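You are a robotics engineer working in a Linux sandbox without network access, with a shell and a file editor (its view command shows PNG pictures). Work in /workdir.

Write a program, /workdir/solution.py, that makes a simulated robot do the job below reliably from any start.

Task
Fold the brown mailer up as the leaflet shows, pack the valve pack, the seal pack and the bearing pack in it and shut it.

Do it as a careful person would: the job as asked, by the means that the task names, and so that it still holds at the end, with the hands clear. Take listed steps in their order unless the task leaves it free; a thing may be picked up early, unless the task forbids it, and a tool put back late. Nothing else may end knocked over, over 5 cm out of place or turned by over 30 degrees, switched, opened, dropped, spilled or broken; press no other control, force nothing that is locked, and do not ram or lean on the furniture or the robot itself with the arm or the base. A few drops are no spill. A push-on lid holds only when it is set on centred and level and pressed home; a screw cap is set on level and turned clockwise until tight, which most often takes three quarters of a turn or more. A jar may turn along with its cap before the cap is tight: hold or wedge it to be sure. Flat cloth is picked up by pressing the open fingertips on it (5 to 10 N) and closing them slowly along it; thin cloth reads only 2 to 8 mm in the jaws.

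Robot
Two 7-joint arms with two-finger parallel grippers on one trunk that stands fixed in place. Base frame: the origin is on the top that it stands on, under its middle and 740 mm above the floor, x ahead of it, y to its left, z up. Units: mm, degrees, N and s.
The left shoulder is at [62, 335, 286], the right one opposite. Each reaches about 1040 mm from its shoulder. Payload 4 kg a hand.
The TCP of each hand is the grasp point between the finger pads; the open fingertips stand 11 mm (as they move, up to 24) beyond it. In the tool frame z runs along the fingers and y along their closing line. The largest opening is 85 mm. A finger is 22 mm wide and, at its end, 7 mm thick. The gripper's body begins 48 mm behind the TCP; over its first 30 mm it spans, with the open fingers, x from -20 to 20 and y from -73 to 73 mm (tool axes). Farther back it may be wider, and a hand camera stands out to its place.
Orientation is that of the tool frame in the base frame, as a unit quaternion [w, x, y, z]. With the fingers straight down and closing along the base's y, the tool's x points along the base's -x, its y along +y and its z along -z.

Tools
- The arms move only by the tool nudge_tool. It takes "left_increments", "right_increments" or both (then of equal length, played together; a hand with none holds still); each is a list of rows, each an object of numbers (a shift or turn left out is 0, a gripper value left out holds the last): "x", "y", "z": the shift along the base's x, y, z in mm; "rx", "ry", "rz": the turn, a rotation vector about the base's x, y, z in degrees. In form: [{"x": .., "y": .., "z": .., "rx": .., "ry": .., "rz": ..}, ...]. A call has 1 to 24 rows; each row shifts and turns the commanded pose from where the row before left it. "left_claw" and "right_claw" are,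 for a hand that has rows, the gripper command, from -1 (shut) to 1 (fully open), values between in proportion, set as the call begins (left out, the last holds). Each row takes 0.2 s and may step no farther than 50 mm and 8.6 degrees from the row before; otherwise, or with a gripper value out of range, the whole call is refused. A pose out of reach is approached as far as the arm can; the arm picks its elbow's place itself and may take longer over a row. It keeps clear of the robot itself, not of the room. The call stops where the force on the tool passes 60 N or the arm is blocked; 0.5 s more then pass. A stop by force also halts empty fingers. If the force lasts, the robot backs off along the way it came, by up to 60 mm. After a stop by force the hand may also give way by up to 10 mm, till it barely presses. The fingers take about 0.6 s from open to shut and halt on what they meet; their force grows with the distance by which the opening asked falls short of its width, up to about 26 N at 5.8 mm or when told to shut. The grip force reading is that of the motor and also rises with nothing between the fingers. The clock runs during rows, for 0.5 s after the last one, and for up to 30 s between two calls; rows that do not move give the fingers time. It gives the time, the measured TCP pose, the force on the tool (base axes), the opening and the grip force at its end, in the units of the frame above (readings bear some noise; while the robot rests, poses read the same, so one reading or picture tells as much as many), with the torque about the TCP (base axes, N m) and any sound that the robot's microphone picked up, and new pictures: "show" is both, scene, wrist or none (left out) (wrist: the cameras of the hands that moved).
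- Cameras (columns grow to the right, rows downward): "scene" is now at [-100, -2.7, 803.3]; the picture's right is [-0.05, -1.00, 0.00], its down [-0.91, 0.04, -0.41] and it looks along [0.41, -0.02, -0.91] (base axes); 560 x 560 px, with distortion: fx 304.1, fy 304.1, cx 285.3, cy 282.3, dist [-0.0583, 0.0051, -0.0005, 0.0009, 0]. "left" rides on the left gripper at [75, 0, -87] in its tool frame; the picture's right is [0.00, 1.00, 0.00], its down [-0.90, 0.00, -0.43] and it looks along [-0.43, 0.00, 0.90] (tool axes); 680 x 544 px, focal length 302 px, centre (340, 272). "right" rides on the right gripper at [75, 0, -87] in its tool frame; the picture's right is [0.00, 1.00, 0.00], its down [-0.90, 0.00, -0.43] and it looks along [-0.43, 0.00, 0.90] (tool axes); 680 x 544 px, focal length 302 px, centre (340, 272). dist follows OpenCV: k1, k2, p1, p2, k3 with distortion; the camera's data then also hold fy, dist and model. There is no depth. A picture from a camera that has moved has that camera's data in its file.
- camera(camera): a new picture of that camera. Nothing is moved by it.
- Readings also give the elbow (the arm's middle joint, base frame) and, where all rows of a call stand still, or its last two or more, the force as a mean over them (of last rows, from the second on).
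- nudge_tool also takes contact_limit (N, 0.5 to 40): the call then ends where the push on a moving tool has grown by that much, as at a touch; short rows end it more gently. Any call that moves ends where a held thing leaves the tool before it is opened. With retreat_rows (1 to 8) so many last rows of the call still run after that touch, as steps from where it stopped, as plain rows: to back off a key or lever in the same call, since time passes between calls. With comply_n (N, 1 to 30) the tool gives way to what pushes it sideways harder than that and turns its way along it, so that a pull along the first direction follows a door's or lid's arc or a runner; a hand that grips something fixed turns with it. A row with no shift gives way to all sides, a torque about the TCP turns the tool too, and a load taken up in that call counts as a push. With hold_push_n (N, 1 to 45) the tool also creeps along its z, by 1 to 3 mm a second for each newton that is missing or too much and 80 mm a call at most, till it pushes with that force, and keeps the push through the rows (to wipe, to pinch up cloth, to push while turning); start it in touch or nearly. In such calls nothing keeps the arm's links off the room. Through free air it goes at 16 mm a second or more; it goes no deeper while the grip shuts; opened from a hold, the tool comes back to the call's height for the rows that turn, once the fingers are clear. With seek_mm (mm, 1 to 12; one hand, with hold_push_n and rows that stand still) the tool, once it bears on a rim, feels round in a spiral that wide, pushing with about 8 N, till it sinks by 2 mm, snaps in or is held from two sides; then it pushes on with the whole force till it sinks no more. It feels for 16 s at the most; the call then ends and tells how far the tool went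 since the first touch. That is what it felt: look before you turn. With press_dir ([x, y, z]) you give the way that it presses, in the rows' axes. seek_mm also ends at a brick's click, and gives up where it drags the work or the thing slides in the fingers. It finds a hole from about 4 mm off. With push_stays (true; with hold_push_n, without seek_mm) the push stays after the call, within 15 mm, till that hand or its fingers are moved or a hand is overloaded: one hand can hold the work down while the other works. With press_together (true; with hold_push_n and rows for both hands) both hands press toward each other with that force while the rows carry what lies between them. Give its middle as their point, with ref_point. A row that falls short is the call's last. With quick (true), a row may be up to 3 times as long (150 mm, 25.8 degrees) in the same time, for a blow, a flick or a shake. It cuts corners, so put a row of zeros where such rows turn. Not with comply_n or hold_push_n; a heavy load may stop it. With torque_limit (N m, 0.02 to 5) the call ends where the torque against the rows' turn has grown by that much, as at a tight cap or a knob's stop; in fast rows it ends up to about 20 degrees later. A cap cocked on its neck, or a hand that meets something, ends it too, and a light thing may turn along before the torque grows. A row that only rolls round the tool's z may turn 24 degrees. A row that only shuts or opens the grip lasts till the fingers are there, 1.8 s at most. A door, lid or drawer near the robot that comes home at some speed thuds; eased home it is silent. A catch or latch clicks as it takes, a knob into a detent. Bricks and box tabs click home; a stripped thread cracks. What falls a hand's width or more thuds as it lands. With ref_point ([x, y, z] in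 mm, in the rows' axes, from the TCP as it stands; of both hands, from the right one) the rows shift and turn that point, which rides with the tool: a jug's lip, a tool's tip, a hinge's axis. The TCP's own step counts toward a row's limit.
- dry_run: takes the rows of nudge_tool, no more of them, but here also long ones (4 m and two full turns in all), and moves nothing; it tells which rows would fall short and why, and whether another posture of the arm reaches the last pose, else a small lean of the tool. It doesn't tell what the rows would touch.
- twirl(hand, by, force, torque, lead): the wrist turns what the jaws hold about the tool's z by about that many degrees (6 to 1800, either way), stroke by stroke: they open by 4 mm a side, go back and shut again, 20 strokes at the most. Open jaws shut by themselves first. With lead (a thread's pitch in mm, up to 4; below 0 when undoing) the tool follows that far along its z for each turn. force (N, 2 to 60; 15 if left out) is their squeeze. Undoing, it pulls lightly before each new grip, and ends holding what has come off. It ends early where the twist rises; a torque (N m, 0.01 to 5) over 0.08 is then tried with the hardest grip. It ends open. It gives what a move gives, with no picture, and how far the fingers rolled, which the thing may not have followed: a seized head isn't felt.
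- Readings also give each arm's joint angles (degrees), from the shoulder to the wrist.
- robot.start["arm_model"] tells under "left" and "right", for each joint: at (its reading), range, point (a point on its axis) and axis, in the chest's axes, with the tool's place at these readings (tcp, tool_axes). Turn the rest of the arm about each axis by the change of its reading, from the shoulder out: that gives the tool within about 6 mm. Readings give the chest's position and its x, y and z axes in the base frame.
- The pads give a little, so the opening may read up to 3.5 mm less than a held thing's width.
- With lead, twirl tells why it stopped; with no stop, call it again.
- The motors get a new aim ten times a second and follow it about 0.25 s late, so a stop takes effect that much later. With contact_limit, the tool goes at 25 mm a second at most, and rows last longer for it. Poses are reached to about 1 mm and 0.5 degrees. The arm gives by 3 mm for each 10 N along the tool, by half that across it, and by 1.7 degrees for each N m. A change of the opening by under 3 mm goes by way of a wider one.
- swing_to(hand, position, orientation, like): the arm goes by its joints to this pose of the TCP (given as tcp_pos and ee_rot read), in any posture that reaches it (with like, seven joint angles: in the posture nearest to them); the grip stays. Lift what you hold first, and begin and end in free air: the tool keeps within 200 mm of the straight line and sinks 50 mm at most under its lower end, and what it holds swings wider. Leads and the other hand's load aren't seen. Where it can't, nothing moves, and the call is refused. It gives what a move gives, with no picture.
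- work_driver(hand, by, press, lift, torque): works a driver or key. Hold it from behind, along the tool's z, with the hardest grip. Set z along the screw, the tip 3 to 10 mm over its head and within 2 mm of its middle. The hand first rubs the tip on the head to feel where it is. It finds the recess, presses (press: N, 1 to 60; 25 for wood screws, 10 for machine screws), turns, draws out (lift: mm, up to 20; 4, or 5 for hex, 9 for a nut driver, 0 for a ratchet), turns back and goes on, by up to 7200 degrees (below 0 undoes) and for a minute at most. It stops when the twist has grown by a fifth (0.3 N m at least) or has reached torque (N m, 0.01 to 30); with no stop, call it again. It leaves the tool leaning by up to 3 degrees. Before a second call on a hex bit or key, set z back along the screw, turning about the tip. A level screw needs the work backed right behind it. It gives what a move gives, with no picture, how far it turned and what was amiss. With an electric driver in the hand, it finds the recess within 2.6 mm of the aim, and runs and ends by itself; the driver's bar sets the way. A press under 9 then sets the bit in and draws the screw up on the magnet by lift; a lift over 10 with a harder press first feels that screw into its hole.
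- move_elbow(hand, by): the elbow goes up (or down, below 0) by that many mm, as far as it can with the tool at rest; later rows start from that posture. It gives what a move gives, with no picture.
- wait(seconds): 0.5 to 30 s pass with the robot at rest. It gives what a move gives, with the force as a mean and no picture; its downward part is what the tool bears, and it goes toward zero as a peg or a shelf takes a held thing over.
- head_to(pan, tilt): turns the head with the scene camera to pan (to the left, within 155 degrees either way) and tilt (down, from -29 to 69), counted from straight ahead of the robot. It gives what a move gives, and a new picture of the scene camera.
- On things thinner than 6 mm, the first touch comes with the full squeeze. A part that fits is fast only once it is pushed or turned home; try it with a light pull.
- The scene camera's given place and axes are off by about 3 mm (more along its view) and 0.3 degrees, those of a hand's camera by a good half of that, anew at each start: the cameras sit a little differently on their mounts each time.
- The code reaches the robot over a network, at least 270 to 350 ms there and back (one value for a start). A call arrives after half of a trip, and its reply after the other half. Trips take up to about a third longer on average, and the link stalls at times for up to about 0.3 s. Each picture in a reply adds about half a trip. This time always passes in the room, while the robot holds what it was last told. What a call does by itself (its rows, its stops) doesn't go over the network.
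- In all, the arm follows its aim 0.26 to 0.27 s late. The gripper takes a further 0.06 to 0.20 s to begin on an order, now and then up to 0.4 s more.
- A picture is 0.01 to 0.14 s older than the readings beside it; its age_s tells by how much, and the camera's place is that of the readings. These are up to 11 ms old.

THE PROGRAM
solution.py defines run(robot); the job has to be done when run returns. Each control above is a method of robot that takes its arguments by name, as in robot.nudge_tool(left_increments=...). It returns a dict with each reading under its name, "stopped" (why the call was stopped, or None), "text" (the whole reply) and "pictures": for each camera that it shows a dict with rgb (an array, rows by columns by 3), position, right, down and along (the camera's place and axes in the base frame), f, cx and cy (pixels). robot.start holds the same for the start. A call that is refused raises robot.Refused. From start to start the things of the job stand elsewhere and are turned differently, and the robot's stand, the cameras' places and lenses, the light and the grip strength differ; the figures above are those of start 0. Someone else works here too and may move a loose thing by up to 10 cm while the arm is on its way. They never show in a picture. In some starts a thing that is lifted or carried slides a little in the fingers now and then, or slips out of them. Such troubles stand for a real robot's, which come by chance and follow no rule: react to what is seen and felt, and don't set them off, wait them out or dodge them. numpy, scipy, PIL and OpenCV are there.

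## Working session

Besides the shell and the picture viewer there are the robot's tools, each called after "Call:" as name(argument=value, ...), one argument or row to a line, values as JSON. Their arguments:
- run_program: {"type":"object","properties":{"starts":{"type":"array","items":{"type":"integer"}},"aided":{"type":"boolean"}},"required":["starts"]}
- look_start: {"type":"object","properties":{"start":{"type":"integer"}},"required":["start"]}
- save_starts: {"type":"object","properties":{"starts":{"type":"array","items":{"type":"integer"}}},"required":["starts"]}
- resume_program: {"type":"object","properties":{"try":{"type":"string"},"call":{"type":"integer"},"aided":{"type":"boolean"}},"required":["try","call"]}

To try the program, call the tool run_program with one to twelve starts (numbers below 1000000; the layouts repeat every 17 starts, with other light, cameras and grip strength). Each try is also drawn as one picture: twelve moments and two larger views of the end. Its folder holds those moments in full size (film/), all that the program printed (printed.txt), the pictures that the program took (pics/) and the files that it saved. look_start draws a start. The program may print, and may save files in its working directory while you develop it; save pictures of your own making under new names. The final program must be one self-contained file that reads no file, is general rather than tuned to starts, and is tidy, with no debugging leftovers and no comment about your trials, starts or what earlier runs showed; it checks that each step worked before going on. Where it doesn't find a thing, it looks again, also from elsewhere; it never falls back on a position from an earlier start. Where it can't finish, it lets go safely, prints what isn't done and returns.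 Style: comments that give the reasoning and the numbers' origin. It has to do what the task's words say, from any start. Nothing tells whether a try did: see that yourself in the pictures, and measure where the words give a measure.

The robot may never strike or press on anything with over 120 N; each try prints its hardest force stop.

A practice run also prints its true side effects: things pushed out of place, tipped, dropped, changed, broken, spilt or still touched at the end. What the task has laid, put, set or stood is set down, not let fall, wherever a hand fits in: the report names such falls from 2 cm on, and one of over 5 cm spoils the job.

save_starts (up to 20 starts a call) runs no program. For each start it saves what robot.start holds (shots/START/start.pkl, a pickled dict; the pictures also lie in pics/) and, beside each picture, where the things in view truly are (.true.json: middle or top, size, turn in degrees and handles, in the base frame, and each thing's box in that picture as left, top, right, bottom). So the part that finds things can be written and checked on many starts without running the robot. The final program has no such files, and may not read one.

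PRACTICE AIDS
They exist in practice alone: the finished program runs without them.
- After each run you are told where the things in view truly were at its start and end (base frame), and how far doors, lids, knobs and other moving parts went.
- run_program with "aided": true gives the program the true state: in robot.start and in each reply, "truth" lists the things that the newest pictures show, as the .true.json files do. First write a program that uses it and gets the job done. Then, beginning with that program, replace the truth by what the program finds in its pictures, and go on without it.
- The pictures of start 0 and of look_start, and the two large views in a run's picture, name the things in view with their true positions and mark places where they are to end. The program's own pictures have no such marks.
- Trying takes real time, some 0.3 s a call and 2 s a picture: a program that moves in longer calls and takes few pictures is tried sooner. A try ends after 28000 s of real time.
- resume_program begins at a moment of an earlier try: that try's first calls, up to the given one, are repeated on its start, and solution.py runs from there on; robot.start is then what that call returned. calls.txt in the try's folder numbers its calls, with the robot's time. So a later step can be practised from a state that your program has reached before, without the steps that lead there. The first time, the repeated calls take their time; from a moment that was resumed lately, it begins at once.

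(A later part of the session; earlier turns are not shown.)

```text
truly, parts that move: brown mailer left front ear turns from 90 (shut) to 0 (open) degrees: -0 at the start, -4 to 145.8 on the way, 89.6 at the end; brown mailer tuck flap turns from 90 (shut) to 0 (open) degrees: -0 at the start, -0.3 to 103.5 on the way, 46.8 at the end; brown mailer left wall top turns from 90 (shut) to 0 (open) degrees: 0 at the start, -1.4 to 85.4 on the way, 83.3 at the end; brown mailer left inner wall turns from 90 (shut) to 0 (open) degrees: 0 at the start, 0 to 140.4 on the way, 96 at the end; brown mailer left outer wall turns from 90 (shut) to 0 (open) degrees: 0 at the start, -0.5 to 96.4 on the way, 89.6 at the end; brown mailer front wall turns from 90 (shut) to 0 (open) degrees: 0 at the start, -36.5 to 136.7 on the way, 90.8 at the end; brown mailer lid turns from 90 (shut) to 0 (open) degrees: -0 at the start, -4 to 10.3 on the way, 0.3 at the end; brown mailer left back ear turns from 90 (shut) to 0 (open) degrees: 0 at the start, -0.5 to 150.5 on the way, 89.6 at the end
Stopped: the lid does not stay shut. Not done: shut the lid.
!!(the mailer lies elsewhere)@564 push_lid_94_91 !!(the mailer lies elsewhere)@574 push_lid_94_91 !!(the mailer lies elsewhere)@581 push_lid_94_91 !!(the arms find no way to work together)@584 stand_back [589 1235s] cpu 340

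start 57: the program ran to its end; ended at 1160 s after 507 calls; force stops 0; side effects: none; picture: runs/054_start57/film.png
truly, at the start (base frame, mm): brown mailer middle [128.0, -138.0, 2.0], turned -92.0 degrees; valve pack middle [91.0, 211.0, 10.0], turned 97.0 degrees; brown mailer inside top [132.0, -139.0, 3.0], turned -92.0 degrees; seal pack middle [377.0, 52.0, 9.0], turned 171.0 degrees; bearing pack middle [250.0, -430.0, 9.0], turned 32.0 degrees; leaflet middle [572.0, -74.0, 133.0], turned -90.0 degrees; brown mailer tuck flap middle [415.0, -148.0, 2.0], turned to -0.0 degrees (shut 90.0, open 0.0); brown mailer left lid wing middle [328.0, -24.0, 2.0], turned to 0.0 degrees (shut 90.0, open 0.0); brown mailer lid middle [322.0, -145.0, 2.0], turned to -0.0 degrees (shut 90.0, open 0.0); brown mailer right lid wing middle [320.0, -265.0, 2.0], turned to 0.0 degrees (shut 90.0, open 0.0); brown mailer left back ear middle [229.0, -7.0, 2.0], turned to 0.0 degrees (shut 90.0, open 0.0); brown mailer back wall middle [226.0, -142.0, 2.0], turned to -0.0 degrees (shut 90.0, open 0.0)
truly, at the end (base frame, mm): brown mailer middle [321.0, -43.0, 2.0], turned 104.0 degrees; brown mailer left wall top middle [346.0, -145.0, 65.0], turned to 84.9 degrees (shut 90.0, open 0.0); brown mailer left front ear middle [381.0, -136.0, 31.0], turned to 89.6 degrees (shut 90.0, open 0.0); leaflet middle [572.0, -74.0, 133.0], turned -90.0 degrees; brown mailer left outer wall middle [347.0, -148.0, 33.0], turned to 89.6 degrees (shut 90.0, open 0.0); brown mailer left inner wall middle [345.0, -141.0, 34.0], turned to 94.5 degrees (shut 90.0, open 0.0); brown mailer left lid wing middle [340.0, -134.0, 39.0], turned to 98.7 degrees (shut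 90.0, open 0.0); brown mailer right wall top middle [295.0, 59.0, 64.0], turned to 92.2 degrees (shut 90.0, open 0.0); brown mailer lid middle [317.0, -44.0, 62.0], turned to 94.1 degrees (shut 90.0, open 0.0); brown mailer right front ear middle [330.0, 68.0, 31.0], turned to 89.6 degrees (shut 90.0, open 0.0); brown mailer front wall middle [385.0, -27.0, 33.0], turned to 90.7 degrees (shut 90.0, open 0.0); brown mailer tuck flap middle [381.0, -28.0, 32.0], turned to 85.2 degrees (shut 90.0, open 0.0); brown mailer right outer wall middle [294.0, 63.0, 33.0], turned to 89.6 degrees (shut 90.0, open 0.0); brown mailer right inner wall middle [296.0, 56.0, 33.0], turned to 87.2 degrees (shut 90.0, open 0.0); brown mailer back wall middle [255.0, -59.0, 33.0], turned to 87.9 degrees (shut 90.0, open 0.0)
truly, parts that move: brown mailer tuck flap turns from 90 (shut) to 0 (open) degrees: -0 at the start, -1 to 105.7 on the way, 85.2 at the end; brown mailer left lid wing turns from 90 (shut) to 0 (open) degrees: 0 at the start, -0.1 to 165.9 on the way, 98.7 at the end; brown mailer lid turns from 90 (shut) to 0 (open) degrees: -0 at the start, -11.9 to 94.1 on the way, 94.1 at the end; brown mailer right lid wing turns from 90 (shut) to 0 (open) degrees: 0 at the start, -1.5 to 161.2 on the way, 96.3 at the end; brown mailer left back ear turns from 90 (shut) to 0 (open) degrees: 0 at the start, 0 to 150.3 on the way, 89.6 at the end; brown mailer back wall turns from 90 (shut) to 0 (open) degrees: -0 at the start, -0 to 138.2 on the way, 87.9 at the end; brown mailer right back ear turns from 90 (shut) to 0 (open) degrees: 0 at the start, -0.8 to 149.7 on the way, 89.6 at the end; brown mailer right outer wall turns from 90 (shut) to 0 (open) degrees: 0 at the start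, -2.5 to 94 on the way, 89.6 at the end
carry_seal_berths carry_bearing_berths fold_wing_1 fold_wing_-1 bend_tuck_folding push_lid shut stand_back [507 1160s] cpu 379

start 58: the program ran to its end; ended at 1056 s after 477 calls; force stops 0; side effects: none; picture: runs/054_start58/film.png
truly, at the start (base frame, mm): brown mailer middle [198.0, 139.0, 2.0], turned 110.0 degrees; valve pack middle [143.0, -157.0, 10.0], turned 176.0 degrees; brown mailer inside top [194.0, 137.0, 3.0], turned 110.0 degrees; seal pack middle [272.0, -175.0, 9.0], turned 134.0 degrees; bearing pack middle [249.0, 392.0, 9.0], turned -139.0 degrees; brown mailer left front ear middle [335.0, 46.0, 2.0], turned to -0.0 degrees (shut 90.0, open 0.0); brown mailer left inner wall middle [271.0, -57.0, 2.0], turned to 0.0 degrees (shut 90.0, open 0.0); brown mailer left wall top middle [259.0, -25.0, 2.0], turned to 0.0 degrees (shut 90.0, open 0.0); brown mailer left outer wall middle [247.0, 8.0, 2.0], turned to 0.0 degrees (shut 90.0, open 0.0); brown mailer front wall middle [289.0, 173.0, 2.0], turned to 0.0 degrees (shut 90.0, open 0.0); brown mailer left back ear middle [154.0, -21.0, 2.0], turned to 0.0 degrees (shut 90.0, open 0.0); brown mailer back wall middle [106.0, 105.0, 2.0], turned to 0.0 degrees (shut 90.0, open 0.0); brown mailer right front ear middle [241.0, 299.0, 2.0], turned to -0.0 degrees (shut 90.0, open 0.0); brown mailer left lid wing middle [56.0, -43.0, 2.0], turned to 0.0 degrees (shut 90.0, open 0.0)
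truly, at the end (base frame, mm): brown mailer left wall top middle [334.0, -108.0, 65.0], turned to 86.5 degrees (shut 90.0, open 0.0); brown mailer right wall top middle [335.0, 102.0, 65.0], turned to 85.5 degrees (shut 90.0, open 0.0); brown mailer right front ear middle [371.0, 102.0, 31.0], turned to 89.6 degrees (shut 90.0, open 0.0); brown mailer left outer wall middle [334.0, -111.0, 33.0], turned to 89.6 degrees (shut 90.0, open 0.0); brown mailer right outer wall middle [335.0, 106.0, 33.0], turned to 89.6 degrees (shut 90.0, open 0.0); brown mailer left inner wall middle [334.0, -104.0, 34.0], turned to 92.9 degrees (shut 90.0, open 0.0); brown mailer left lid wing middle [331.0, -96.0, 39.0], turned to 98.9 degrees (shut 90.0, open 0.0); brown mailer right inner wall middle [335.0, 99.0, 34.0], turned to 93.8 degrees (shut 90.0, open 0.0); brown mailer lid middle [331.0, -3.0, 62.0], turned to 93.4 degrees (shut 90.0, open 0.0); brown mailer front wall middle [401.0, -3.0, 33.0], turned to 90.8 degrees (shut 90.0, open 0.0); brown mailer tuck flap middle [397.0, -3.0, 32.0], turned to 86.0 degrees (shut 90.0, open 0.0); brown mailer back wall middle [267.0, -2.0, 33.0], turned to 88.7 degrees (shut 90.0, open 0.0)
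truly, parts that move: brown mailer left front ear turns from 90 (shut) to 0 (open) degrees: -0 at the start, -6.1 to 143.2 on the way, 90 at the end; brown mailer left inner wall turns from 90 (shut) to 0 (open) degrees: 0 at the start, 0 to 138.1 on the way, 92.9 at the end; brown mailer left wall top turns from 90 (shut) to 0 (open) degrees: 0 at the start, -1.4 to 88 on the way, 86.5 at the end; brown mailer left outer wall turns from 90 (shut) to 0 (open) degrees: 0 at the start, -1.7 to 94.3 on the way, 89.6 at the end; brown mailer front wall turns from 90 (shut) to 0 (open) degrees: 0 at the start, -38.3 to 137.8 on the way, 90.8 at the end; brown mailer left back ear turns from 90 (shut) to 0 (open) degrees: 0 at the start, -0.6 to 148.1 on the way, 90 at the end; brown mailer back wall turns from 90 (shut) to 0 (open) degrees: 0 at the start, 0 to 137.3 on the way, 88.7 at the end; brown mailer right front ear turns from 90 (shut) to 0 (open) degrees: -0 at the start, -6.1 to 134.7 on the way, 89.6 at the end
carry_seal_berths carry_bearing_berths fold_wing_1 fold_wing_-1 bend_tuck_folding push_lid shut stand_back [477 1056s] cpu 251

start 59: the program ran to its end; ended at 1001 s after 488 calls; force stops 0; side effects: none; picture: runs/054_start59/film.png
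truly, at the start (base frame, mm): brown mailer middle [278.0, -13.0, 2.0], turned 74.0 degrees; valve pack middle [287.0, -348.0, 10.0], turned -115.0 degrees; brown mailer inside top [274.0, -12.0, 3.0], turned 74.0 degrees; seal pack middle [51.0, -211.0, 9.0], turned 180.0 degrees; bearing pack middle [319.0, 338.0, 9.0], turned -44.0 degrees; brown mailer right front ear middle [407.0, 91.0, 2.0], turned to -0.0 degrees (shut 90.0, open 0.0); brown mailer left front ear middle [334.0, -169.0, 2.0], turned to -0.0 degrees (shut 90.0, open 0.0); brown mailer right inner wall middle [334.0, 189.0, 2.0], turned to 0.0 degrees (shut 90.0, open 0.0); brown mailer right wall top middle [325.0, 156.0, 2.0], turned to 0.0 degrees (shut 90.0, open 0.0); brown mailer right outer wall middle [316.0, 122.0, 2.0], turned to 0.0 degrees (shut 90.0, open 0.0); brown mailer front wall middle [372.0, -39.0, 2.0], turned to 0.0 degrees (shut 90.0, open 0.0); brown mailer left wall top middle [230.0, -181.0, 2.0], turned to 0.0 degrees (shut 90.0, open 0.0); brown mailer left outer wall middle [240.0, -148.0, 2.0], turned to 0.0 degrees (shut 90.0, open 0.0); brown mailer left inner wall middle [221.0, -214.0, 2.0], turned to 0.0 degrees (shut 90.0, open 0.0); brown mailer right back ear middle [221.0, 143.0, 2.0], turned to 0.0 degrees (shut 90.0, open 0.0); brown mailer left back ear middle [148.0, -116.0, 2.0], turned to 0.0 degrees (shut 90.0, open 0.0)
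truly, at the end (base frame, mm): brown mailer middle [341.0, 2.0, 2.0], turned 92.0 degrees; brown mailer right wall top middle [338.0, 107.0, 65.0], turned to 89.2 degrees (shut 90.0, open 0.0); brown mailer left wall top middle [344.0, -103.0, 65.0], turned to 88.0 degrees (shut 90.0, open 0.0); brown mailer right front ear middle [374.0, 108.0, 31.0], turned to 89.6 degrees (shut 90.0, open 0.0); brown mailer left front ear middle [380.0, -102.0, 31.0], turned to 89.6 degrees (shut 90.0, open 0.0); brown mailer right outer wall middle [338.0, 110.0, 33.0], turned to 89.6 degrees (shut 90.0, open 0.0); brown mailer right inner wall middle [338.0, 103.0, 34.0], turned to 90.2 degrees (shut 90.0, open 0.0); brown mailer left outer wall middle [344.0, -107.0, 33.0], turned to 89.6 degrees (shut 90.0, open 0.0); brown mailer left inner wall middle [343.0, -100.0, 34.0], turned to 91.4 degrees (shut 90.0, open 0.0); brown mailer left lid wing middle [339.0, -91.0, 39.0], turned to 99.7 degrees (shut 90.0, open 0.0); brown mailer lid middle [335.0, 2.0, 62.0], turned to 95.3 degrees (shut 90.0, open 0.0); brown mailer front wall middle [407.0, 4.0, 33.0], turned to 90.7 degrees (shut 90.0, open 0.0); brown mailer tuck flap middle [402.0, 3.0, 32.0], turned to 83.8 degrees (shut 90.0, open 0.0); brown mailer back wall middle [272.0, 0.0, 33.0], turned to 86.7 degrees (shut 90.0, open 0.0)
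truly, parts that move: brown mailer right front ear turns from 90 (shut) to 0 (open) degrees: -0 at the start, -3.6 to 144.1 on the way, 89.6 at the end; brown mailer left front ear turns from 90 (shut) to 0 (open) degrees: -0 at the start, -3.6 to 145.7 on the way, 89.6 at the end; brown mailer right inner wall turns from 90 (shut) to 0 (open) degrees: 0 at the start, 0 to 139.2 on the way, 90.2 at the end; brown mailer right wall top turns from 90 (shut) to 0 (open) degrees: 0 at the start, -1.5 to 90.1 on the way, 89.2 at the end; brown mailer right outer wall turns from 90 (shut) to 0 (open) degrees: 0 at the start, -1.9 to 94.3 on the way, 89.6 at the end; brown mailer front wall turns from 90 (shut) to 0 (open) degrees: 0 at the start, -39.8 to 136.4 on the way, 90.7 at the end; brown mailer left wall top turns from 90 (shut) to 0 (open) degrees: 0 at the start, -1.6 to 89.1 on the way, 88 at the end; brown mailer left outer wall turns from 90 (shut) to 0 (open) degrees: 0 at the start, -1.8 to 96.2 on the way, 89.6 at the end
carry_seal_berths carry_bearing_berths fold_wing_1 fold_wing_-1 bend_tuck_folding push_lid shut stand_back [488 1000s] cpu 234

start 60: the program ran to its end; ended at 1063 s after 495 calls; force stops 0; side effects: none; picture: runs/054_start60/film.png
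truly, at the start (base frame, mm): brown mailer middle [157.0, -6.0, 2.0], turned 109.0 degrees; valve pack middle [289.0, -363.0, 10.0], turned 142.0 degrees; brown mailer inside top [153.0, -7.0, 3.0], turned 109.0 degrees; seal pack middle [184.0, -382.0, 9.0], turned 93.0 degrees; bearing pack middle [291.0, 245.0, 9.0], turned -39.0 degrees; brown mailer left front ear middle [293.0, -101.0, 2.0], turned to -0.0 degrees (shut 90.0, open 0.0); brown mailer front wall middle [249.0, 27.0, 2.0], turned to 0.0 degrees (shut 90.0, open 0.0)
truly, at the end (base frame, mm): brown mailer middle [338.0, 0.0, 2.0], turned 90.0 degrees; brown mailer left wall top middle [338.0, -105.0, 65.0], turned to 80.3 degrees (shut 90.0, open 0.0); brown mailer right wall top middle [337.0, 105.0, 64.0], turned to 91.6 degrees (shut 90.0, open 0.0); brown mailer left front ear middle [374.0, -105.0, 31.0], turned to 89.6 degrees (shut 90.0, open 0.0); brown mailer left outer wall middle [338.0, -108.0, 33.0], turned to 89.6 degrees (shut 90.0, open 0.0); brown mailer right outer wall middle [337.0, 109.0, 33.0], turned to 89.6 degrees (shut 90.0, open 0.0); brown mailer left inner wall middle [338.0, -101.0, 35.0], turned to 98.9 degrees (shut 90.0, open 0.0); brown mailer right inner wall middle [337.0, 101.0, 33.0], turned to 87.8 degrees (shut 90.0, open 0.0); brown mailer right lid wing middle [334.0, 95.0, 39.0], turned to 95.9 degrees (shut 90.0, open 0.0); brown mailer right back ear middle [299.0, 105.0, 33.0], turned to 89.6 degrees (shut 90.0, open 0.0); brown mailer lid middle [333.0, 0.0, 62.0], turned to 94.7 degrees (shut 90.0, open 0.0); brown mailer front wall middle [404.0, 0.0, 33.0], turned to 90.8 degrees (shut 90.0, open 0.0); brown mailer tuck flap middle [400.0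, 0.0, 32.0], turned to 84.5 degrees (shut 90.0, open 0.0); brown mailer back wall middle [270.0, 0.0, 33.0], turned to 87.3 degrees (shut 90.0, open 0.0)
truly, parts that move: brown mailer left front ear turns from 90 (shut) to 0 (open) degrees: -0 at the start, -9.5 to 145.4 on the way, 89.6 at the end; brown mailer front wall turns from 90 (shut) to 0 (open) degrees: 0 at the start, -37.8 to 139.5 on the way, 90.8 at the end; brown mailer left inner wall turns from 90 (shut) to 0 (open) degrees: 0 at the start, 0 to 139.8 on the way, 98.9 at the end; brown mailer left wall top turns from 90 (shut) to 0 (open) degrees: 0 at the start, -1.3 to 81.3 on the way, 80.3 at the end; brown mailer right front ear turns from 90 (shut) to 0 (open) degrees: -0 at the start, -9.5 to 134.2 on the way, 89.6 at the end; brown mailer left outer wall turns from 90 (shut) to 0 (open) degrees: 0 at the start, -1.6 to 97.6 on the way, 89.6 at the end; brown mailer right outer wall turns from 90 (shut) to 0 (open) degrees: 0 at the start, -1.6 to 93.1 on the way, 89.6 at the end; brown mailer back wall turns from 90 (shut) to 0 (open) degrees: -0 at the start, -0.8 to 137.3 on the way, 87.3 at the end
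!!(the bearing pack is not in the hand)@392 carry_bearing_berths fold_wing_1 fold_wing_-1 bend_tuck_folding push_lid shut stand_back [495 1062s] cpu 216

start 61: the program ran to its end; ended at 1035 s after 478 calls; force stops 0; side effects: none; picture: runs/054_start61/film.png
truly, at the start (base frame, mm): brown mailer middle [186.0, -153.0, 2.0], turned -85.0 degrees; valve pack middle [43.0, 184.0, 10.0], turned -46.0 degrees; brown mailer inside top [189.0, -153.0, 3.0], turned -85.0 degrees; seal pack middle [245.0, 156.0, 9.0], turned 175.0 degrees; bearing pack middle [254.0, -447.0, 9.0], turned -15.0 degrees; brown mailer left lid wing middle [370.0, -16.0, 2.0], turned to 0.0 degrees (shut 90.0, open 0.0); brown mailer lid middle [379.0, -136.0, 2.0], turned to -0.0 degrees (shut 90.0, open 0.0); brown mailer left back ear middle [270.0, -10.0, 2.0], turned to 0.0 degrees (shut 90.0, open 0.0); brown mailer tuck flap middle [472.0, -128.0, 2.0], turned to -0.0 degrees (shut 90.0, open 0.0); brown mailer back wall middle [283.0, -145.0, 2.0], turned to -0.0 degrees (shut 90.0, open 0.0); brown mailer right lid wing middle [392.0, -256.0, 2.0], turned to 0.0 degrees (shut 90.0, open 0.0); brown mailer left outer wall middle [173.0, -14.0, 2.0], turned to 0.0 degrees (shut 90.0, open 0.0); brown mailer left wall top middle [170.0, 21.0, 2.0], turned to 0.0 degrees (shut 90.0, open 0.0); leaflet middle [602.0, -231.0, 133.0], turned -93.0 degrees; brown mailer left inner wall middle [167.0, 55.0, 2.0], turned to 0.0 degrees (shut 90.0, open 0.0); brown mailer right back ear middle [294.0, -279.0, 2.0], turned to 0.0 degrees (shut 90.0, open 0.0)
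truly, at the end (base frame, mm): brown mailer middle [346.0, -5.0, 2.0], turned 89.0 degrees; leaflet middle [602.0, -231.0, 133.0], turned -93.0 degrees; brown mailer left wall top middle [345.0, -110.0, 65.0], turned to 84.5 degrees (shut 90.0, open 0.0); brown mailer right wall top middle [348.0, 100.0, 65.0], turned to 77.5 degrees (shut 90.0, open 0.0); brown mailer left outer wall middle [345.0, -113.0, 33.0], turned to 89.6 degrees (shut 90.0, open 0.0); brown mailer left lid wing middle [345.0, -98.0, 39.0], turned to 98.3 degrees (shut 90.0, open 0.0); brown mailer left inner wall middle [345.0, -106.0, 34.0], turned to 94.9 degrees (shut 90.0, open 0.0); brown mailer right outer wall middle [348.0, 104.0, 33.0], turned to 89.7 degrees (shut 90.0, open 0.0); brown mailer right inner wall middle [348.0, 97.0, 35.0], turned to 101.7 degrees (shut 90.0, open 0.0); brown mailer lid middle [345.0, -5.0, 62.0], turned to 91.7 degrees (shut 90.0, open 0.0); brown mailer front wall middle [413.0, -6.0, 33.0], turned to 90.1 degrees (shut 90.0, open 0.0); brown mailer tuck flap middle [410.0, -6.0, 32.0], turned to 87.8 degrees (shut 90.0, open 0.0); brown mailer back wall middle [280.0, -4.0, 33.0], turned to 90.3 degrees (shut 90.0, open 0.0)
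truly, parts that move: brown mailer left lid wing turns from 90 (shut) to 0 (open) degrees: 0 at the start, -0.6 to 164.7 on the way, 98.3 at the end; brown mailer lid turns from 90 (shut) to 0 (open) degrees: -0 at the start, -14.1 to 91.8 on the way, 91.7 at the end; brown mailer left back ear turns from 90 (shut) to 0 (open) degrees: 0 at the start, 0 to 152 on the way, 89.6 at the end; brown mailer tuck flap turns from 90 (shut) to 0 (open) degrees: -0 at the start, -0 to 115.5 on the way, 87.8 at the end; brown mailer back wall turns from 90 (shut) to 0 (open) degrees: -0 at the start, -0.1 to 137.4 on the way, 90.3 at the end; brown mailer right lid wing turns from 90 (shut) to 0 (open) degrees: 0 at the start, -2 to 163.3 on the way, 97.4 at the end; brown mailer left outer wall turns from 90 (shut) to 0 (open) degrees: 0 at the start, -1.5 to 96.3 on the way, 89.6 at the end; brown mailer left wall top turns from 90 (shut) to 0 (open) degrees: 0 at the start, -1.4 to 86.1 on the way, 84.5 at the end
carry_seal_berths carry_bearing_berths fold_wing_1 fold_wing_-1 bend_tuck_folding push_lid shut stand_back [478 1034s] cpu 270

start 63: the program ran to its end; ended at 945 s after 449 calls; force stops 1, the hardest at 60 N; side effects: none; picture: runs/054_start63/film.png
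truly, at the start (base frame, mm): brown mailer middle [265.0, -62.0, 2.0], turned 105.0 degrees; valve pack middle [279.0, -392.0, 10.0], turned 102.0 degrees; brown mailer inside top [262.0, -63.0, 3.0], turned 105.0 degrees; seal pack middle [171.0, -310.0, 9.0], turned 112.0 degrees; bearing pack middle [71.0, 183.0, 9.0], turned 96.0 degrees; brown mailer front wall middle [360.0, -36.0, 2.0], turned to 0.0 degrees (shut 90.0, open 0.0); brown mailer left front ear middle [394.0, -167.0, 2.0], turned to -0.0 degrees (shut 90.0, open 0.0); brown mailer right front ear middle [324.0, 94.0, 2.0], turned to -0.0 degrees (shut 90.0, open 0.0); brown mailer left outer wall middle [302.0, -197.0, 2.0], turned to 0.0 degrees (shut 90.0, open 0.0); brown mailer right outer wall middle [229.0, 73.0, 2.0], turned to 0.0 degrees (shut 90.0, open 0.0); brown mailer left wall top middle [311.0, -231.0, 2.0], turned to 0.0 degrees (shut 90.0, open 0.0); brown mailer right wall top middle [220.0, 107.0, 2.0], turned to 0.0 degrees (shut 90.0, open 0.0); brown mailer back wall middle [171.0, -87.0, 2.0], turned to -0.0 degrees (shut 90.0, open 0.0); brown mailer left inner wall middle [320.0, -264.0, 2.0], turned to 0.0 degrees (shut 90.0, open 0.0); brown mailer right inner wall middle [211.0, 140.0, 2.0], turned to 0.0 degrees (shut 90.0, open 0.0); brown mailer left back ear middle [207.0, -217.0, 2.0], turned to 0.0 degrees (shut 90.0, open 0.0)
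truly, at the end (base frame, mm): brown mailer middle [340.0, 0.0, 2.0], turned 89.0 degrees; brown mailer right wall top middle [342.0, 105.0, 64.0], turned to 91.9 degrees (shut 90.0, open 0.0); brown mailer left wall top middle [339.0, -105.0, 65.0], turned to 84.9 degrees (shut 90.0, open 0.0); brown mailer left front ear middle [375.0, -105.0, 31.0], turned to 89.6 degrees (shut 90.0, open 0.0); brown mailer right outer wall middle [342.0, 109.0, 33.0], turned to 89.6 degrees (shut 90.0, open 0.0); brown mailer left outer wall middle [339.0, -108.0, 33.0], turned to 89.6 degrees (shut 90.0, open 0.0); brown mailer right inner wall middle [342.0, 101.0, 33.0], turned to 87.5 degrees (shut 90.0, open 0.0); brown mailer right lid wing middle [337.0, 95.0, 39.0], turned to 96.2 degrees (shut 90.0, open 0.0); brown mailer left inner wall middle [339.0, -101.0, 34.0], turned to 94.4 degrees (shut 90.0, open 0.0); brown mailer right back ear middle [303.0, 106.0, 33.0], turned to 89.6 degrees (shut 90.0, open 0.0); brown mailer lid middle [335.0, 0.0, 62.0], turned to 95.2 degrees (shut 90.0, open 0.0); brown mailer front wall middle [406.0, -1.0, 33.0], turned to 90.8 degrees (shut 90.0, open 0.0); brown mailer tuck flap middle [402.0, -1.0, 32.0], turned to 83.9 degrees (shut 90.0, open 0.0); brown mailer back wall middle [272.0, 1.0, 33.0], turned to 86.8 degrees (shut 90.0, open 0.0)
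truly, parts that move: brown mailer front wall turns from 90 (shut) to 0 (open) degrees: 0 at the start, -38.2 to 137.1 on the way, 90.8 at the end; brown mailer left front ear turns from 90 (shut) to 0 (open) degrees: -0 at the start, -4.7 to 143 on the way, 89.6 at the end; brown mailer right front ear turns from 90 (shut) to 0 (open) degrees: -0 at the start, -4.7 to 141.4 on the way, 89.6 at the end; brown mailer left outer wall turns from 90 (shut) to 0 (open) degrees: 0 at the start, -2.2 to 97.6 on the way, 89.6 at the end; brown mailer right outer wall turns from 90 (shut) to 0 (open) degrees: 0 at the start, -2.1 to 95.4 on the way, 89.6 at the end; brown mailer left wall top turns from 90 (shut) to 0 (open) degrees: 0 at the start, -1.3 to 86.2 on the way, 84.9 at the end; brown mailer right wall top turns from 90 (shut) to 0 (open) degrees: 0 at the start, -1.5 to 93.7 on the way, 91.9 at the end; brown mailer back wall turns from 90 (shut) to 0 (open) degrees: -0 at the start, -0.4 to 137.7 on the way, 86.8 at the end
carry_seal_berths carry_bearing_berths fold_wing_1 fold_wing_-1 bend_tuck_folding push_lid shut stand_back [449 944s] cpu 211

start 64: the program ran to its end; ended at 1097 s after 558 calls; force stops 1, the hardest at 60 N; side effects: none; picture: runs/054_start64/film.png
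truly, at the start (base frame, mm): brown mailer middle [244.0, 449.0, 2.0], turned -147.0 degrees; valve pack middle [528.0, 603.0, 10.0], turned -179.0 degrees; brown mailer inside top [246.0, 446.0, 3.0], turned -147.0 degrees; seal pack middle [533.0, 455.0, 9.0], turned 157.0 degrees; bearing pack middle [167.0, 127.0, 9.0], turned -71.0 degrees; brown mailer left inner wall middle [420.0, 562.0, 2.0], turned to 0.0 degrees (shut 90.0, open 0.0); brown mailer left wall top middle [391.0, 544.0, 2.0], turned to 0.0 degrees (shut 90.0, open 0.0); brown mailer left outer wall middle [361.0, 525.0, 2.0], turned to 0.0 degrees (shut 90.0, open 0.0); brown mailer left front ear middle [305.0, 604.0, 2.0], turned to -0.0 degrees (shut 90.0, open 0.0); brown mailer left back ear middle [409.0, 441.0, 2.0], turned to 0.0 degrees (shut 90.0, open 0.0); leaflet middle [591.0, 112.0, 133.0], turned -123.0 degrees; brown mailer tuck flap middle [399.0, 208.0, 2.0], turned to -0.0 degrees (shut 90.0, open 0.0); brown mailer front wall middle [191.0, 532.0, 2.0], turned to 0.0 degrees (shut 90.0, open 0.0); brown mailer left lid wing middle [451.0, 350.0, 2.0], turned to 0.0 degrees (shut 90.0, open 0.0); brown mailer back wall middle [297.0, 367.0, 2.0], turned to -0.0 degrees (shut 90.0, open 0.0); brown mailer right lid wing middle [248.0, 219.0, 2.0], turned to 0.0 degrees (shut 90.0, open 0.0)
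truly, at the end (base frame, mm): brown mailer middle [313.0, 194.0, 2.0], turned 67.0 degrees; brown mailer inside top [310.0, 196.0, 3.0], turned 67.0 degrees; brown mailer right wall top middle [355.0, 291.0, 65.0], turned to 83.4 degrees (shut 90.0, open 0.0); brown mailer lid middle [308.0, 196.0, 62.0], turned to 95.8 degrees (shut 90.0, open 0.0); brown mailer right inner wall middle [353.0, 287.0, 34.0], turned to 95.9 degrees (shut 90.0, open 0.0); leaflet middle [591.0, 112.0, 133.0], turned -123.0 degrees; brown mailer front wall middle [374.0, 168.0, 33.0], turned to 90.7 degrees (shut 90.0, open 0.0); brown mailer right outer wall middle [356.0, 294.0, 33.0], turned to 89.6 degrees (shut 90.0, open 0.0); brown mailer tuck flap middle [370.0, 170.0, 32.0], turned to 83.3 degrees (shut 90.0, open 0.0); brown mailer left wall top middle [272.0, 97.0, 65.0], turned to 85.0 degrees (shut 90.0, open 0.0); brown mailer left outer wall middle [271.0, 94.0, 33.0], turned to 89.6 degrees (shut 90.0, open 0.0); brown mailer left inner wall middle [274.0, 101.0, 34.0], turned to 94.4 degrees (shut 90.0, open 0.0); brown mailer back wall middle [250.0, 221.0, 33.0], turned to 86.2 degrees (shut 90.0, open 0.0); brown mailer left lid wing middle [272.0, 109.0, 39.0], turned to 95.3 degrees (shut 90.0, open 0.0)
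truly, parts that move: brown mailer left inner wall turns from 90 (shut) to 0 (open) degrees: 0 at the start, 0 to 140 on the way, 94.4 at the end; brown mailer left wall top turns from 90 (shut) to 0 (open) degrees: 0 at the start, -1.3 to 86.5 on the way, 85 at the end; brown mailer left outer wall turns from 90 (shut) to 0 (open) degrees: 0 at the start, -0.1 to 94.9 on the way, 89.6 at the end; brown mailer left front ear turns from 90 (shut) to 0 (open) degrees: -0 at the start, -2.9 to 146.9 on the way, 89.6 at the end; brown mailer left back ear turns from 90 (shut) to 0 (open) degrees: 0 at the start, 0 to 151.2 on the way, 89.5 at the end; brown mailer tuck flap turns from 90 (shut) to 0 (open) degrees: -0 at the start, -1.7 to 108.8 on the way, 83.3 at the end; brown mailer front wall turns from 90 (shut) to 0 (open) degrees: 0 at the start, -38.2 to 136 on the way, 90.7 at the end; brown mailer left lid wing turns from 90 (shut) to 0 (open) degrees: 0 at the start, -0.3 to 160.3 on the way, 95.3 at the end
bend_tuck_folding !!(stopped in row 8 (right hand): the arm was blocked)@498 bend_tuck_folding !!(stopped in row 2 (right hand): the arm was blocked)@505 bend_tuck_folding push_lid shut stand_back [558 1097s] cpu 267

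start 65: the program ran to its end; ended at 968 s after 446 calls; force stops 0; side effects: none; picture: runs/054_start65/film.png
truly, at the start (base frame, mm): brown mailer middle [245.0, -114.0, 2.0], turned 55.0 degrees; valve pack middle [237.0, -383.0, 10.0], turned 180.0 degrees; brown mailer inside top [241.0, -112.0, 3.0], turned 55.0 degrees; seal pack middle [339.0, -372.0, 9.0], turned -25.0 degrees; bearing pack middle [117.0, 215.0, 9.0], turned 73.0 degrees; brown mailer right front ear middle [402.0, -60.0, 2.0], turned to -0.0 degrees (shut 90.0, open 0.0); brown mailer right outer wall middle [326.0, 0.0, 2.0], turned to 0.0 degrees (shut 90.0, open 0.0); brown mailer right wall top middle [346.0, 28.0, 2.0], turned to 0.0 degrees (shut 90.0, open 0.0); brown mailer right inner wall middle [366.0, 56.0, 2.0], turned to 0.0 degrees (shut 90.0, open 0.0); brown mailer front wall middle [324.0, -171.0, 2.0], turned to 0.0 degrees (shut 90.0, open 0.0); brown mailer right back ear middle [244.0, 52.0, 2.0], turned to 0.0 degrees (shut 90.0, open 0.0); brown mailer back wall middle [165.0, -57.0, 2.0], turned to -0.0 degrees (shut 90.0, open 0.0); brown mailer right lid wing middle [155.0, 98.0, 2.0], turned to 0.0 degrees (shut 90.0, open 0.0); brown mailer left front ear middle [245.0, -280.0, 2.0], turned to -0.0 degrees (shut 90.0, open 0.0); brown mailer left outer wall middle [163.0, -228.0, 2.0], turned to 0.0 degrees (shut 90.0, open 0.0); brown mailer lid middle [86.0, -2.0, 2.0], turned to -0.0 degrees (shut 90.0, open 0.0)
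truly, at the end (base frame, mm): brown mailer middle [319.0, -10.0, 2.0], turned 88.0 degrees; brown mailer left wall top middle [316.0, -116.0, 65.0], turned to 84.0 degrees (shut 90.0, open 0.0); brown mailer right wall top middle [322.0, 95.0, 65.0], turned to 88.6 degrees (shut 90.0, open 0.0); brown mailer left outer wall middle [316.0, -119.0, 33.0], turned to 89.6 degrees (shut 90.0, open 0.0); brown mailer left inner wall middle [316.0, -112.0, 34.0], turned to 95.3 degrees (shut 90.0, open 0.0); brown mailer left lid wing middle [313.0, -105.0, 39.0], turned to 95.8 degrees (shut 90.0, open 0.0); brown mailer right outer wall middle [322.0, 98.0, 33.0], turned to 89.6 degrees (shut 90.0, open 0.0); brown mailer right inner wall middle [322.0, 91.0, 34.0], turned to 90.8 degrees (shut 90.0, open 0.0); brown mailer front wall middle [385.0, -12.0, 33.0], turned to 90.7 degrees (shut 90.0, open 0.0); brown mailer lid middle [314.0, -10.0, 62.0], turned to 94.9 degrees (shut 90.0, open 0.0); brown mailer tuck flap middle [381.0, -12.0, 32.0], turned to 84.3 degrees (shut 90.0, open 0.0); brown mailer back wall middle [251.0, -8.0, 33.0], turned to 87.1 degrees (shut 90.0, open 0.0)
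truly, parts that move: brown mailer right front ear turns from 90 (shut) to 0 (open) degrees: -0 at the start, -3.6 to 143.4 on the way, 89.6 at the end; brown mailer right outer wall turns from 90 (shut) to 0 (open) degrees: 0 at the start, -1.9 to 95.9 on the way, 89.6 at the end; brown mailer right wall top turns from 90 (shut) to 0 (open) degrees: 0 at the start, -1.7 to 92.9 on the way, 88.6 at the end; brown mailer right inner wall turns from 90 (shut) to 0 (open) degrees: 0 at the start, 0 to 139.7 on the way, 90.8 at the end; brown mailer front wall turns from 90 (shut) to 0 (open) degrees: 0 at the start, -38.6 to 136.4 on the way, 90.7 at the end; brown mailer right back ear turns from 90 (shut) to 0 (open) degrees: 0 at the start, -0.7 to 149.5 on the way, 90 at the end; brown mailer back wall turns from 90 (shut) to 0 (open) degrees: -0 at the start, -0.2 to 137.5 on the way, 87.1 at the end; brown mailer right lid wing turns from 90 (shut) to 0 (open) degrees: 0 at the start, -0.7 to 168.5 on the way, 100.6 at the end
fold_wing_1 fold_wing_-1 bend_tuck_folding push_lid shut !!(stopped in row 2 (right hand): the force on the to)@423 shut stand_back [446 968s] cpu 223

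start 66: the program ran to its end; ended at 1025 s after 481 calls; force stops 0; side effects: none; picture: runs/054_start66/film.png
truly, at the start (base frame, mm): brown mailer middle [289.0, 193.0, 2.0], turned 108.0 degrees; valve pack middle [64.0, -148.0, 10.0], turned 146.0 degrees; brown mailer inside top [285.0, 192.0, 3.0], turned 108.0 degrees; seal pack middle [316.0, -118.0, 9.0], turned -1.0 degrees; bearing pack middle [224.0, 497.0, 9.0], turned 122.0 degrees; brown mailer left outer wall middle [332.0, 60.0, 2.0], turned to 0.0 degrees (shut 90.0, open 0.0); brown mailer left wall top middle [343.0, 27.0, 2.0], turned to 0.0 degrees (shut 90.0, open 0.0); brown mailer left front ear middle [422.0, 95.0, 2.0], turned to -0.0 degrees (shut 90.0, open 0.0); brown mailer left inner wall middle [353.0, -6.0, 2.0], turned to 0.0 degrees (shut 90.0, open 0.0); brown mailer left back ear middle [238.0, 35.0, 2.0], turned to 0.0 degrees (shut 90.0, open 0.0); brown mailer front wall middle [382.0, 223.0, 2.0], turned to 0.0 degrees (shut 90.0, open 0.0); brown mailer back wall middle [196.0, 163.0, 2.0], turned to -0.0 degrees (shut 90.0, open 0.0); brown mailer left lid wing middle [139.0, 19.0, 2.0], turned to 0.0 degrees (shut 90.0, open 0.0); brown mailer right front ear middle [340.0, 351.0, 2.0], turned to -0.0 degrees (shut 90.0, open 0.0); brown mailer lid middle [104.0, 134.0, 2.0], turned to -0.0 degrees (shut 90.0, open 0.0); brown mailer right inner wall middle [225.0, 393.0, 2.0], turned to 0.0 degrees (shut 90.0, open 0.0)
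truly, at the end (base frame, mm): brown mailer middle [337.0, -1.0, 2.0], turned 90.0 degrees; brown mailer right wall top middle [338.0, 104.0, 64.0], turned to 92.3 degrees (shut 90.0, open 0.0); brown mailer left wall top middle [337.0, -107.0, 65.0], turned to 88.4 degrees (shut 90.0, open 0.0); brown mailer left front ear middle [373.0, -107.0, 31.0], turned to 89.6 degrees (shut 90.0, open 0.0); brown mailer right outer wall middle [338.0, 107.0, 33.0], turned to 89.6 degrees (shut 90.0, open 0.0); brown mailer left outer wall middle [337.0, -110.0, 33.0], turned to 89.6 degrees (shut 90.0, open 0.0); brown mailer right inner wall middle [338.0, 100.0, 33.0], turned to 87.0 degrees (shut 90.0, open 0.0); brown mailer right lid wing middle [333.0, 93.0, 39.0], turned to 95.5 degrees (shut 90.0, open 0.0); brown mailer left inner wall middle [337.0, -103.0, 34.0], turned to 90.9 degrees (shut 90.0, open 0.0); brown mailer right back ear middle [299.0, 104.0, 34.0], turned to 89.6 degrees (shut 90.0, open 0.0); brown mailer lid middle [332.0, -1.0, 62.0], turned to 95.7 degrees (shut 90.0, open 0.0); brown mailer front wall middle [403.0, -2.0, 33.0], turned to 90.8 degrees (shut 90.0, open 0.0); brown mailer tuck flap middle [398.0, -2.0, 32.0], turned to 83.4 degrees (shut 90.0, open 0.0); brown mailer back wall middle [269.0, -1.0, 33.0], turned to 86.3 degrees (shut 90.0, open 0.0)
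truly, parts that move: brown mailer left outer wall turns from 90 (shut) to 0 (open) degrees: 0 at the start, -1.7 to 95.4 on the way, 89.6 at the end; brown mailer left wall top turns from 90 (shut) to 0 (open) degrees: 0 at the start, -1.5 to 89.4 on the way, 88.4 at the end; brown mailer left front ear turns from 90 (shut) to 0 (open) degrees: -0 at the start, -4.6 to 144.8 on the way, 89.6 at the end; brown mailer left inner wall turns from 90 (shut) to 0 (open) degrees: 0 at the start, 0 to 139.2 on the way, 90.9 at the end; brown mailer left back ear turns from 90 (shut) to 0 (open) degrees: 0 at the start, -0.7 to 150.4 on the way, 90 at the end; brown mailer front wall turns from 90 (shut) to 0 (open) degrees: 0 at the start, -39.4 to 137 on the way, 90.8 at the end; brown mailer back wall turns from 90 (shut) to 0 (open) degrees: -0 at the start, -0 to 137.6 on the way, 86.3 at the end; brown mailer left lid wing turns from 90 (shut) to 0 (open) degrees: 0 at the start, -0.8 to 162.1 on the way, 96.8 at the end
carry_seal_berths carry_bearing_berths fold_wing_1 fold_wing_-1 bend_tuck_folding push_lid shut stand_back [481 1024s] cpu 266
```

```bash
cd /workdir; for s in 52 54 56 57 58 59 60 61 63 64 65 66; do echo "== $s"; grep -v '^  ' runs/054_start$s/log.txt | sed 's/ \[.*//' | tr '\n' ';' | sed 's/fold_ear be+;fold_ear fe+;fold_ear be-;fold_ear fe-/EARS/; s/prise i+;bend outer_lifting 1;prise i-;bend outer_lifting -1/SIDES/; s/ pack//g' | cut -c1-700; echo; grep '!!' runs/054_start$s/log.txt | cut -c1-170; done
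```

```text
== 52
places;carry valve spare_places;prise front;haul;drag;tip_floor;drag;overfold;EARS;SIDES;roll 1;roll -1;carry valve berths;carry seal berths;carry bearing berths;fold_wing 1;fold_wing -1;bend tuck_folding;push_lid;shut;shut;stand_back;

== 54
places;carry valve spare_places;carry seal spare_places;prise front;haul;drag;tip_floor;haul;drag;tip_floor;prise front;haul;haul;drag;tip_floor;stand_back;haul;drag;tip_floor;drag;haul;drag;tip_floor;drag;haul;drag;tip_floor;drag;overfold;EARS;SIDES;stand_back;bend outer_lifting -1;roll 1;roll -1;roll -1;carry valve berths;carry valve berths;carry valve berths;carry valve berths;carry valve berths;carry valve berths;carry valve berths;stand_back;

  !! Slip stopped in row 4 (right hand): the arm was blocked (forearm on something outside); the commanded pose is now the measured one [93 228s]
  !! Slip stopped in row 4 (right hand): the arm was blocked (forearm on something outside); the commanded pose is now the measured one [93 228s]
  !! Slip stopped in row 5 (right hand): the arm was blocked (forearm on something outside); the commanded pose is now the measured one [124 294s]
  !! Slip stopped in row 5 (right hand): the arm was blocked (forearm on something outside); the commanded pose is now the measured one [124 294s]
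  !! Slip stopped in row 2 (right hand): the arm was blocked (upper arm on something outside); the commanded pose is now the measured one [472 986s]
  !! Slip stopped in row 2 (right hand): the arm was blocked (upper arm on something outside); the commanded pose is now the measured one [537 1111s]
  !! Slip stopped in row 6 (right hand): the force on the tool passed its limit at 74 N (the readings are from after the stop); the commanded pose is now the measured one
  !! Slip stopped in row 5 (right hand): the force on the tool passed its limit at 60 N (the readings are from after the stop); the commanded pose is now the measured one
  !! Slip stopped in row 6 (right hand): the force on the tool passed its limit at 89 N (the readings are from after the stop); the commanded pose is now the measured one
  !! Slip stopped in row 6 (right hand): the force on the tool passed its limit at 90 N (the readings are from after the stop); the commanded pose is now the measured one
  !! Slip stopped in row 6 (right hand): the force on the tool passed its limit at 80 N (the readings are from after the stop); the commanded pose is now the measured one
  !! Slip stopped in row 6 (right hand): the force on the tool passed its limit at 82 N (the readings are from after the stop); the commanded pose is now the measured one
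== 56
places;carry valve spare_places;carry seal spare_places;carry bearing spare_places;prise front;haul;drag;haul;drag;tip_floor;haul;drag;overfold;EARS;SIDES;roll 1;roll -1;carry valve berths;carry seal berths;carry bearing berths;fold_wing 1;fold_wing -1;bend tuck_folding;drag;bend tuck_folding;push_lid;stand_back;shut;push_lid 94 91;stand_back;push_lid 94 91;stand_back;push_lid 94 91;push_lid 94 91;push_lid 94 91;push_lid 94 91;stand_back;

  !! Slip the mailer lies elsewhere [527 1065s]
  !! Slip the mailer lies elsewhere [537 1090s]
  !! Slip the mailer lies elsewhere [550 1128s]
  !! Slip the mailer lies elsewhere [564 1176s]
  !! Slip the mailer lies elsewhere [574 1196s]
  !! Slip the mailer lies elsewhere [581 1210s]
  !! Slip the arms find no way to work together [584 1220s]
== 57
places;carry valve spare_places;carry seal spare_places;swing;swing;prise front;haul;drag;haul;drag;tip_floor;drag;overfold;fold_ear be+;fold_ear fe+;fold_ear be-;stand_back;fold_ear fe-;stand_back;SIDES;roll 1;roll -1;carry valve berths;carry seal berths;carry bearing berths;fold_wing 1;fold_wing -1;bend tuck_folding;push_lid;shut;stand_back;

  !! Slip stopped in row 6 (left hand): the arm was blocked; the commanded pose is now the measured one [47 169s]
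== 58
places;carry valve spare_places;carry seal spare_places;carry bearing spare_places;prise front;haul;drag;tip_floor;drag;overfold;EARS;prise i+;bend outer_lifting 1;stand_back;prise i-;bend outer_lifting -1;roll 1;roll -1;carry valve berths;carry seal berths;carry bearing berths;fold_wing 1;fold_wing -1;bend tuck_folding;push_lid;shut;stand_back;

== 59
places;prise front;haul;drag;tip_floor;drag;overfold;EARS;SIDES;roll 1;roll 1;roll -1;roll -1;carry valve berths;carry seal spare_places;carry seal berths;carry bearing berths;fold_wing 1;fold_wing -1;bend tuck_folding;push_lid;shut;stand_back;

  !! Slip the inner wall has caught on something [260 528s]
  !! Slip the inner wall has caught on something [311 628s]
== 60
places;carry bearing spare_places;prise front;haul;drag;tip_floor;drag;overfold;EARS;SIDES;roll 1;roll -1;carry valve berths;carry seal spare_places;carry seal berths;carry bearing berths;carry bearing berths;carry bearing berths;carry bearing berths;fold_wing 1;fold_wing -1;bend tuck_folding;push_lid;shut;stand_back;

  !! Slip out of reach [368 797s]
  !! Slip out of reach [377 814s]
  !! Slip the bearing pack is not in the hand [392 838s]
== 61
places;carry valve spare_places;carry seal spare_places;swing;prise front;haul;drag;tip_floor;drag;overfold;EARS;SIDES;roll 1;roll -1;carry valve berths;carry seal berths;carry bearing berths;fold_wing 1;fold_wing -1;bend tuck_folding;push_lid;shut;stand_back;

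== 63
places;prise front;haul;drag;tip_floor;drag;overfold;EARS;prise i+;bend outer_lifting 1;prise i-;prise i-;bend outer_lifting -1;roll 1;roll -1;carry valve berths;carry seal spare_places;carry seal berths;carry bearing berths;fold_wing 1;fold_wing -1;bend tuck_folding;push_lid;shut;stand_back;

  !! Slip stopped in row 5 (left hand): the force on the tool passed its limit at 60 N (the readings are from after the stop); the commanded pose is now the measured one 
== 64
places;carry valve spare_places;carry seal spare_places;carry bearing spare_places;carry seal spare_places;prise front;prise front;prise front;haul;drag;haul;drag;tip_floor;drag;overfold;EARS;SIDES;roll 1;roll -1;carry valve berths;carry seal berths;carry bearing berths;fold_wing 1;fold_wing -1;bend tuck_folding;bend tuck_folding;bend tuck_folding;push_lid;shut;stand_back;

  !! Slip the seal pack is not in the hand [33 100s]
  !! Slip stopped in row 5 (right hand): the force on the tool passed its limit at 60 N (the readings are from after the stop); the commanded pose is now the measured one
  !! Slip no edge was felt [116 247s]
  !! Slip stopped in row 8 (right hand): the arm was blocked (upper arm on something outside); the commanded pose is now the measured one [498 977s]
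  !! Slip stopped in row 2 (right hand): the arm was blocked (upper arm on something outside); the commanded pose is now the measured one [505 991s]
== 65
places;prise front;haul;drag;tip_floor;drag;overfold;EARS;SIDES;roll 1;roll -1;carry valve berths;carry seal berths;carry bearing berths;fold_wing 1;fold_wing -1;bend tuck_folding;push_lid;shut;shut;stand_back;

  !! Slip stopped in row 2 (right hand): the force on the tool changed by as much as was asked; the commanded pose now lies on the row's line, as far along as the tool go
== 66
places;carry valve spare_places;carry seal spare_places;carry valve spare_places;carry valve spare_places;prise front;haul;drag;tip_floor;drag;overfold;EARS;SIDES;roll 1;roll -1;carry valve berths;carry seal berths;carry bearing berths;fold_wing 1;fold_wing -1;bend tuck_folding;push_lid;shut;stand_back;

  !! Slip the valve pack is not in the hand [23 82s]
  !! Slip stopped in row 3 (left hand): the held thing left the tool; the commanded pose is now the measured one [57 175s]
```

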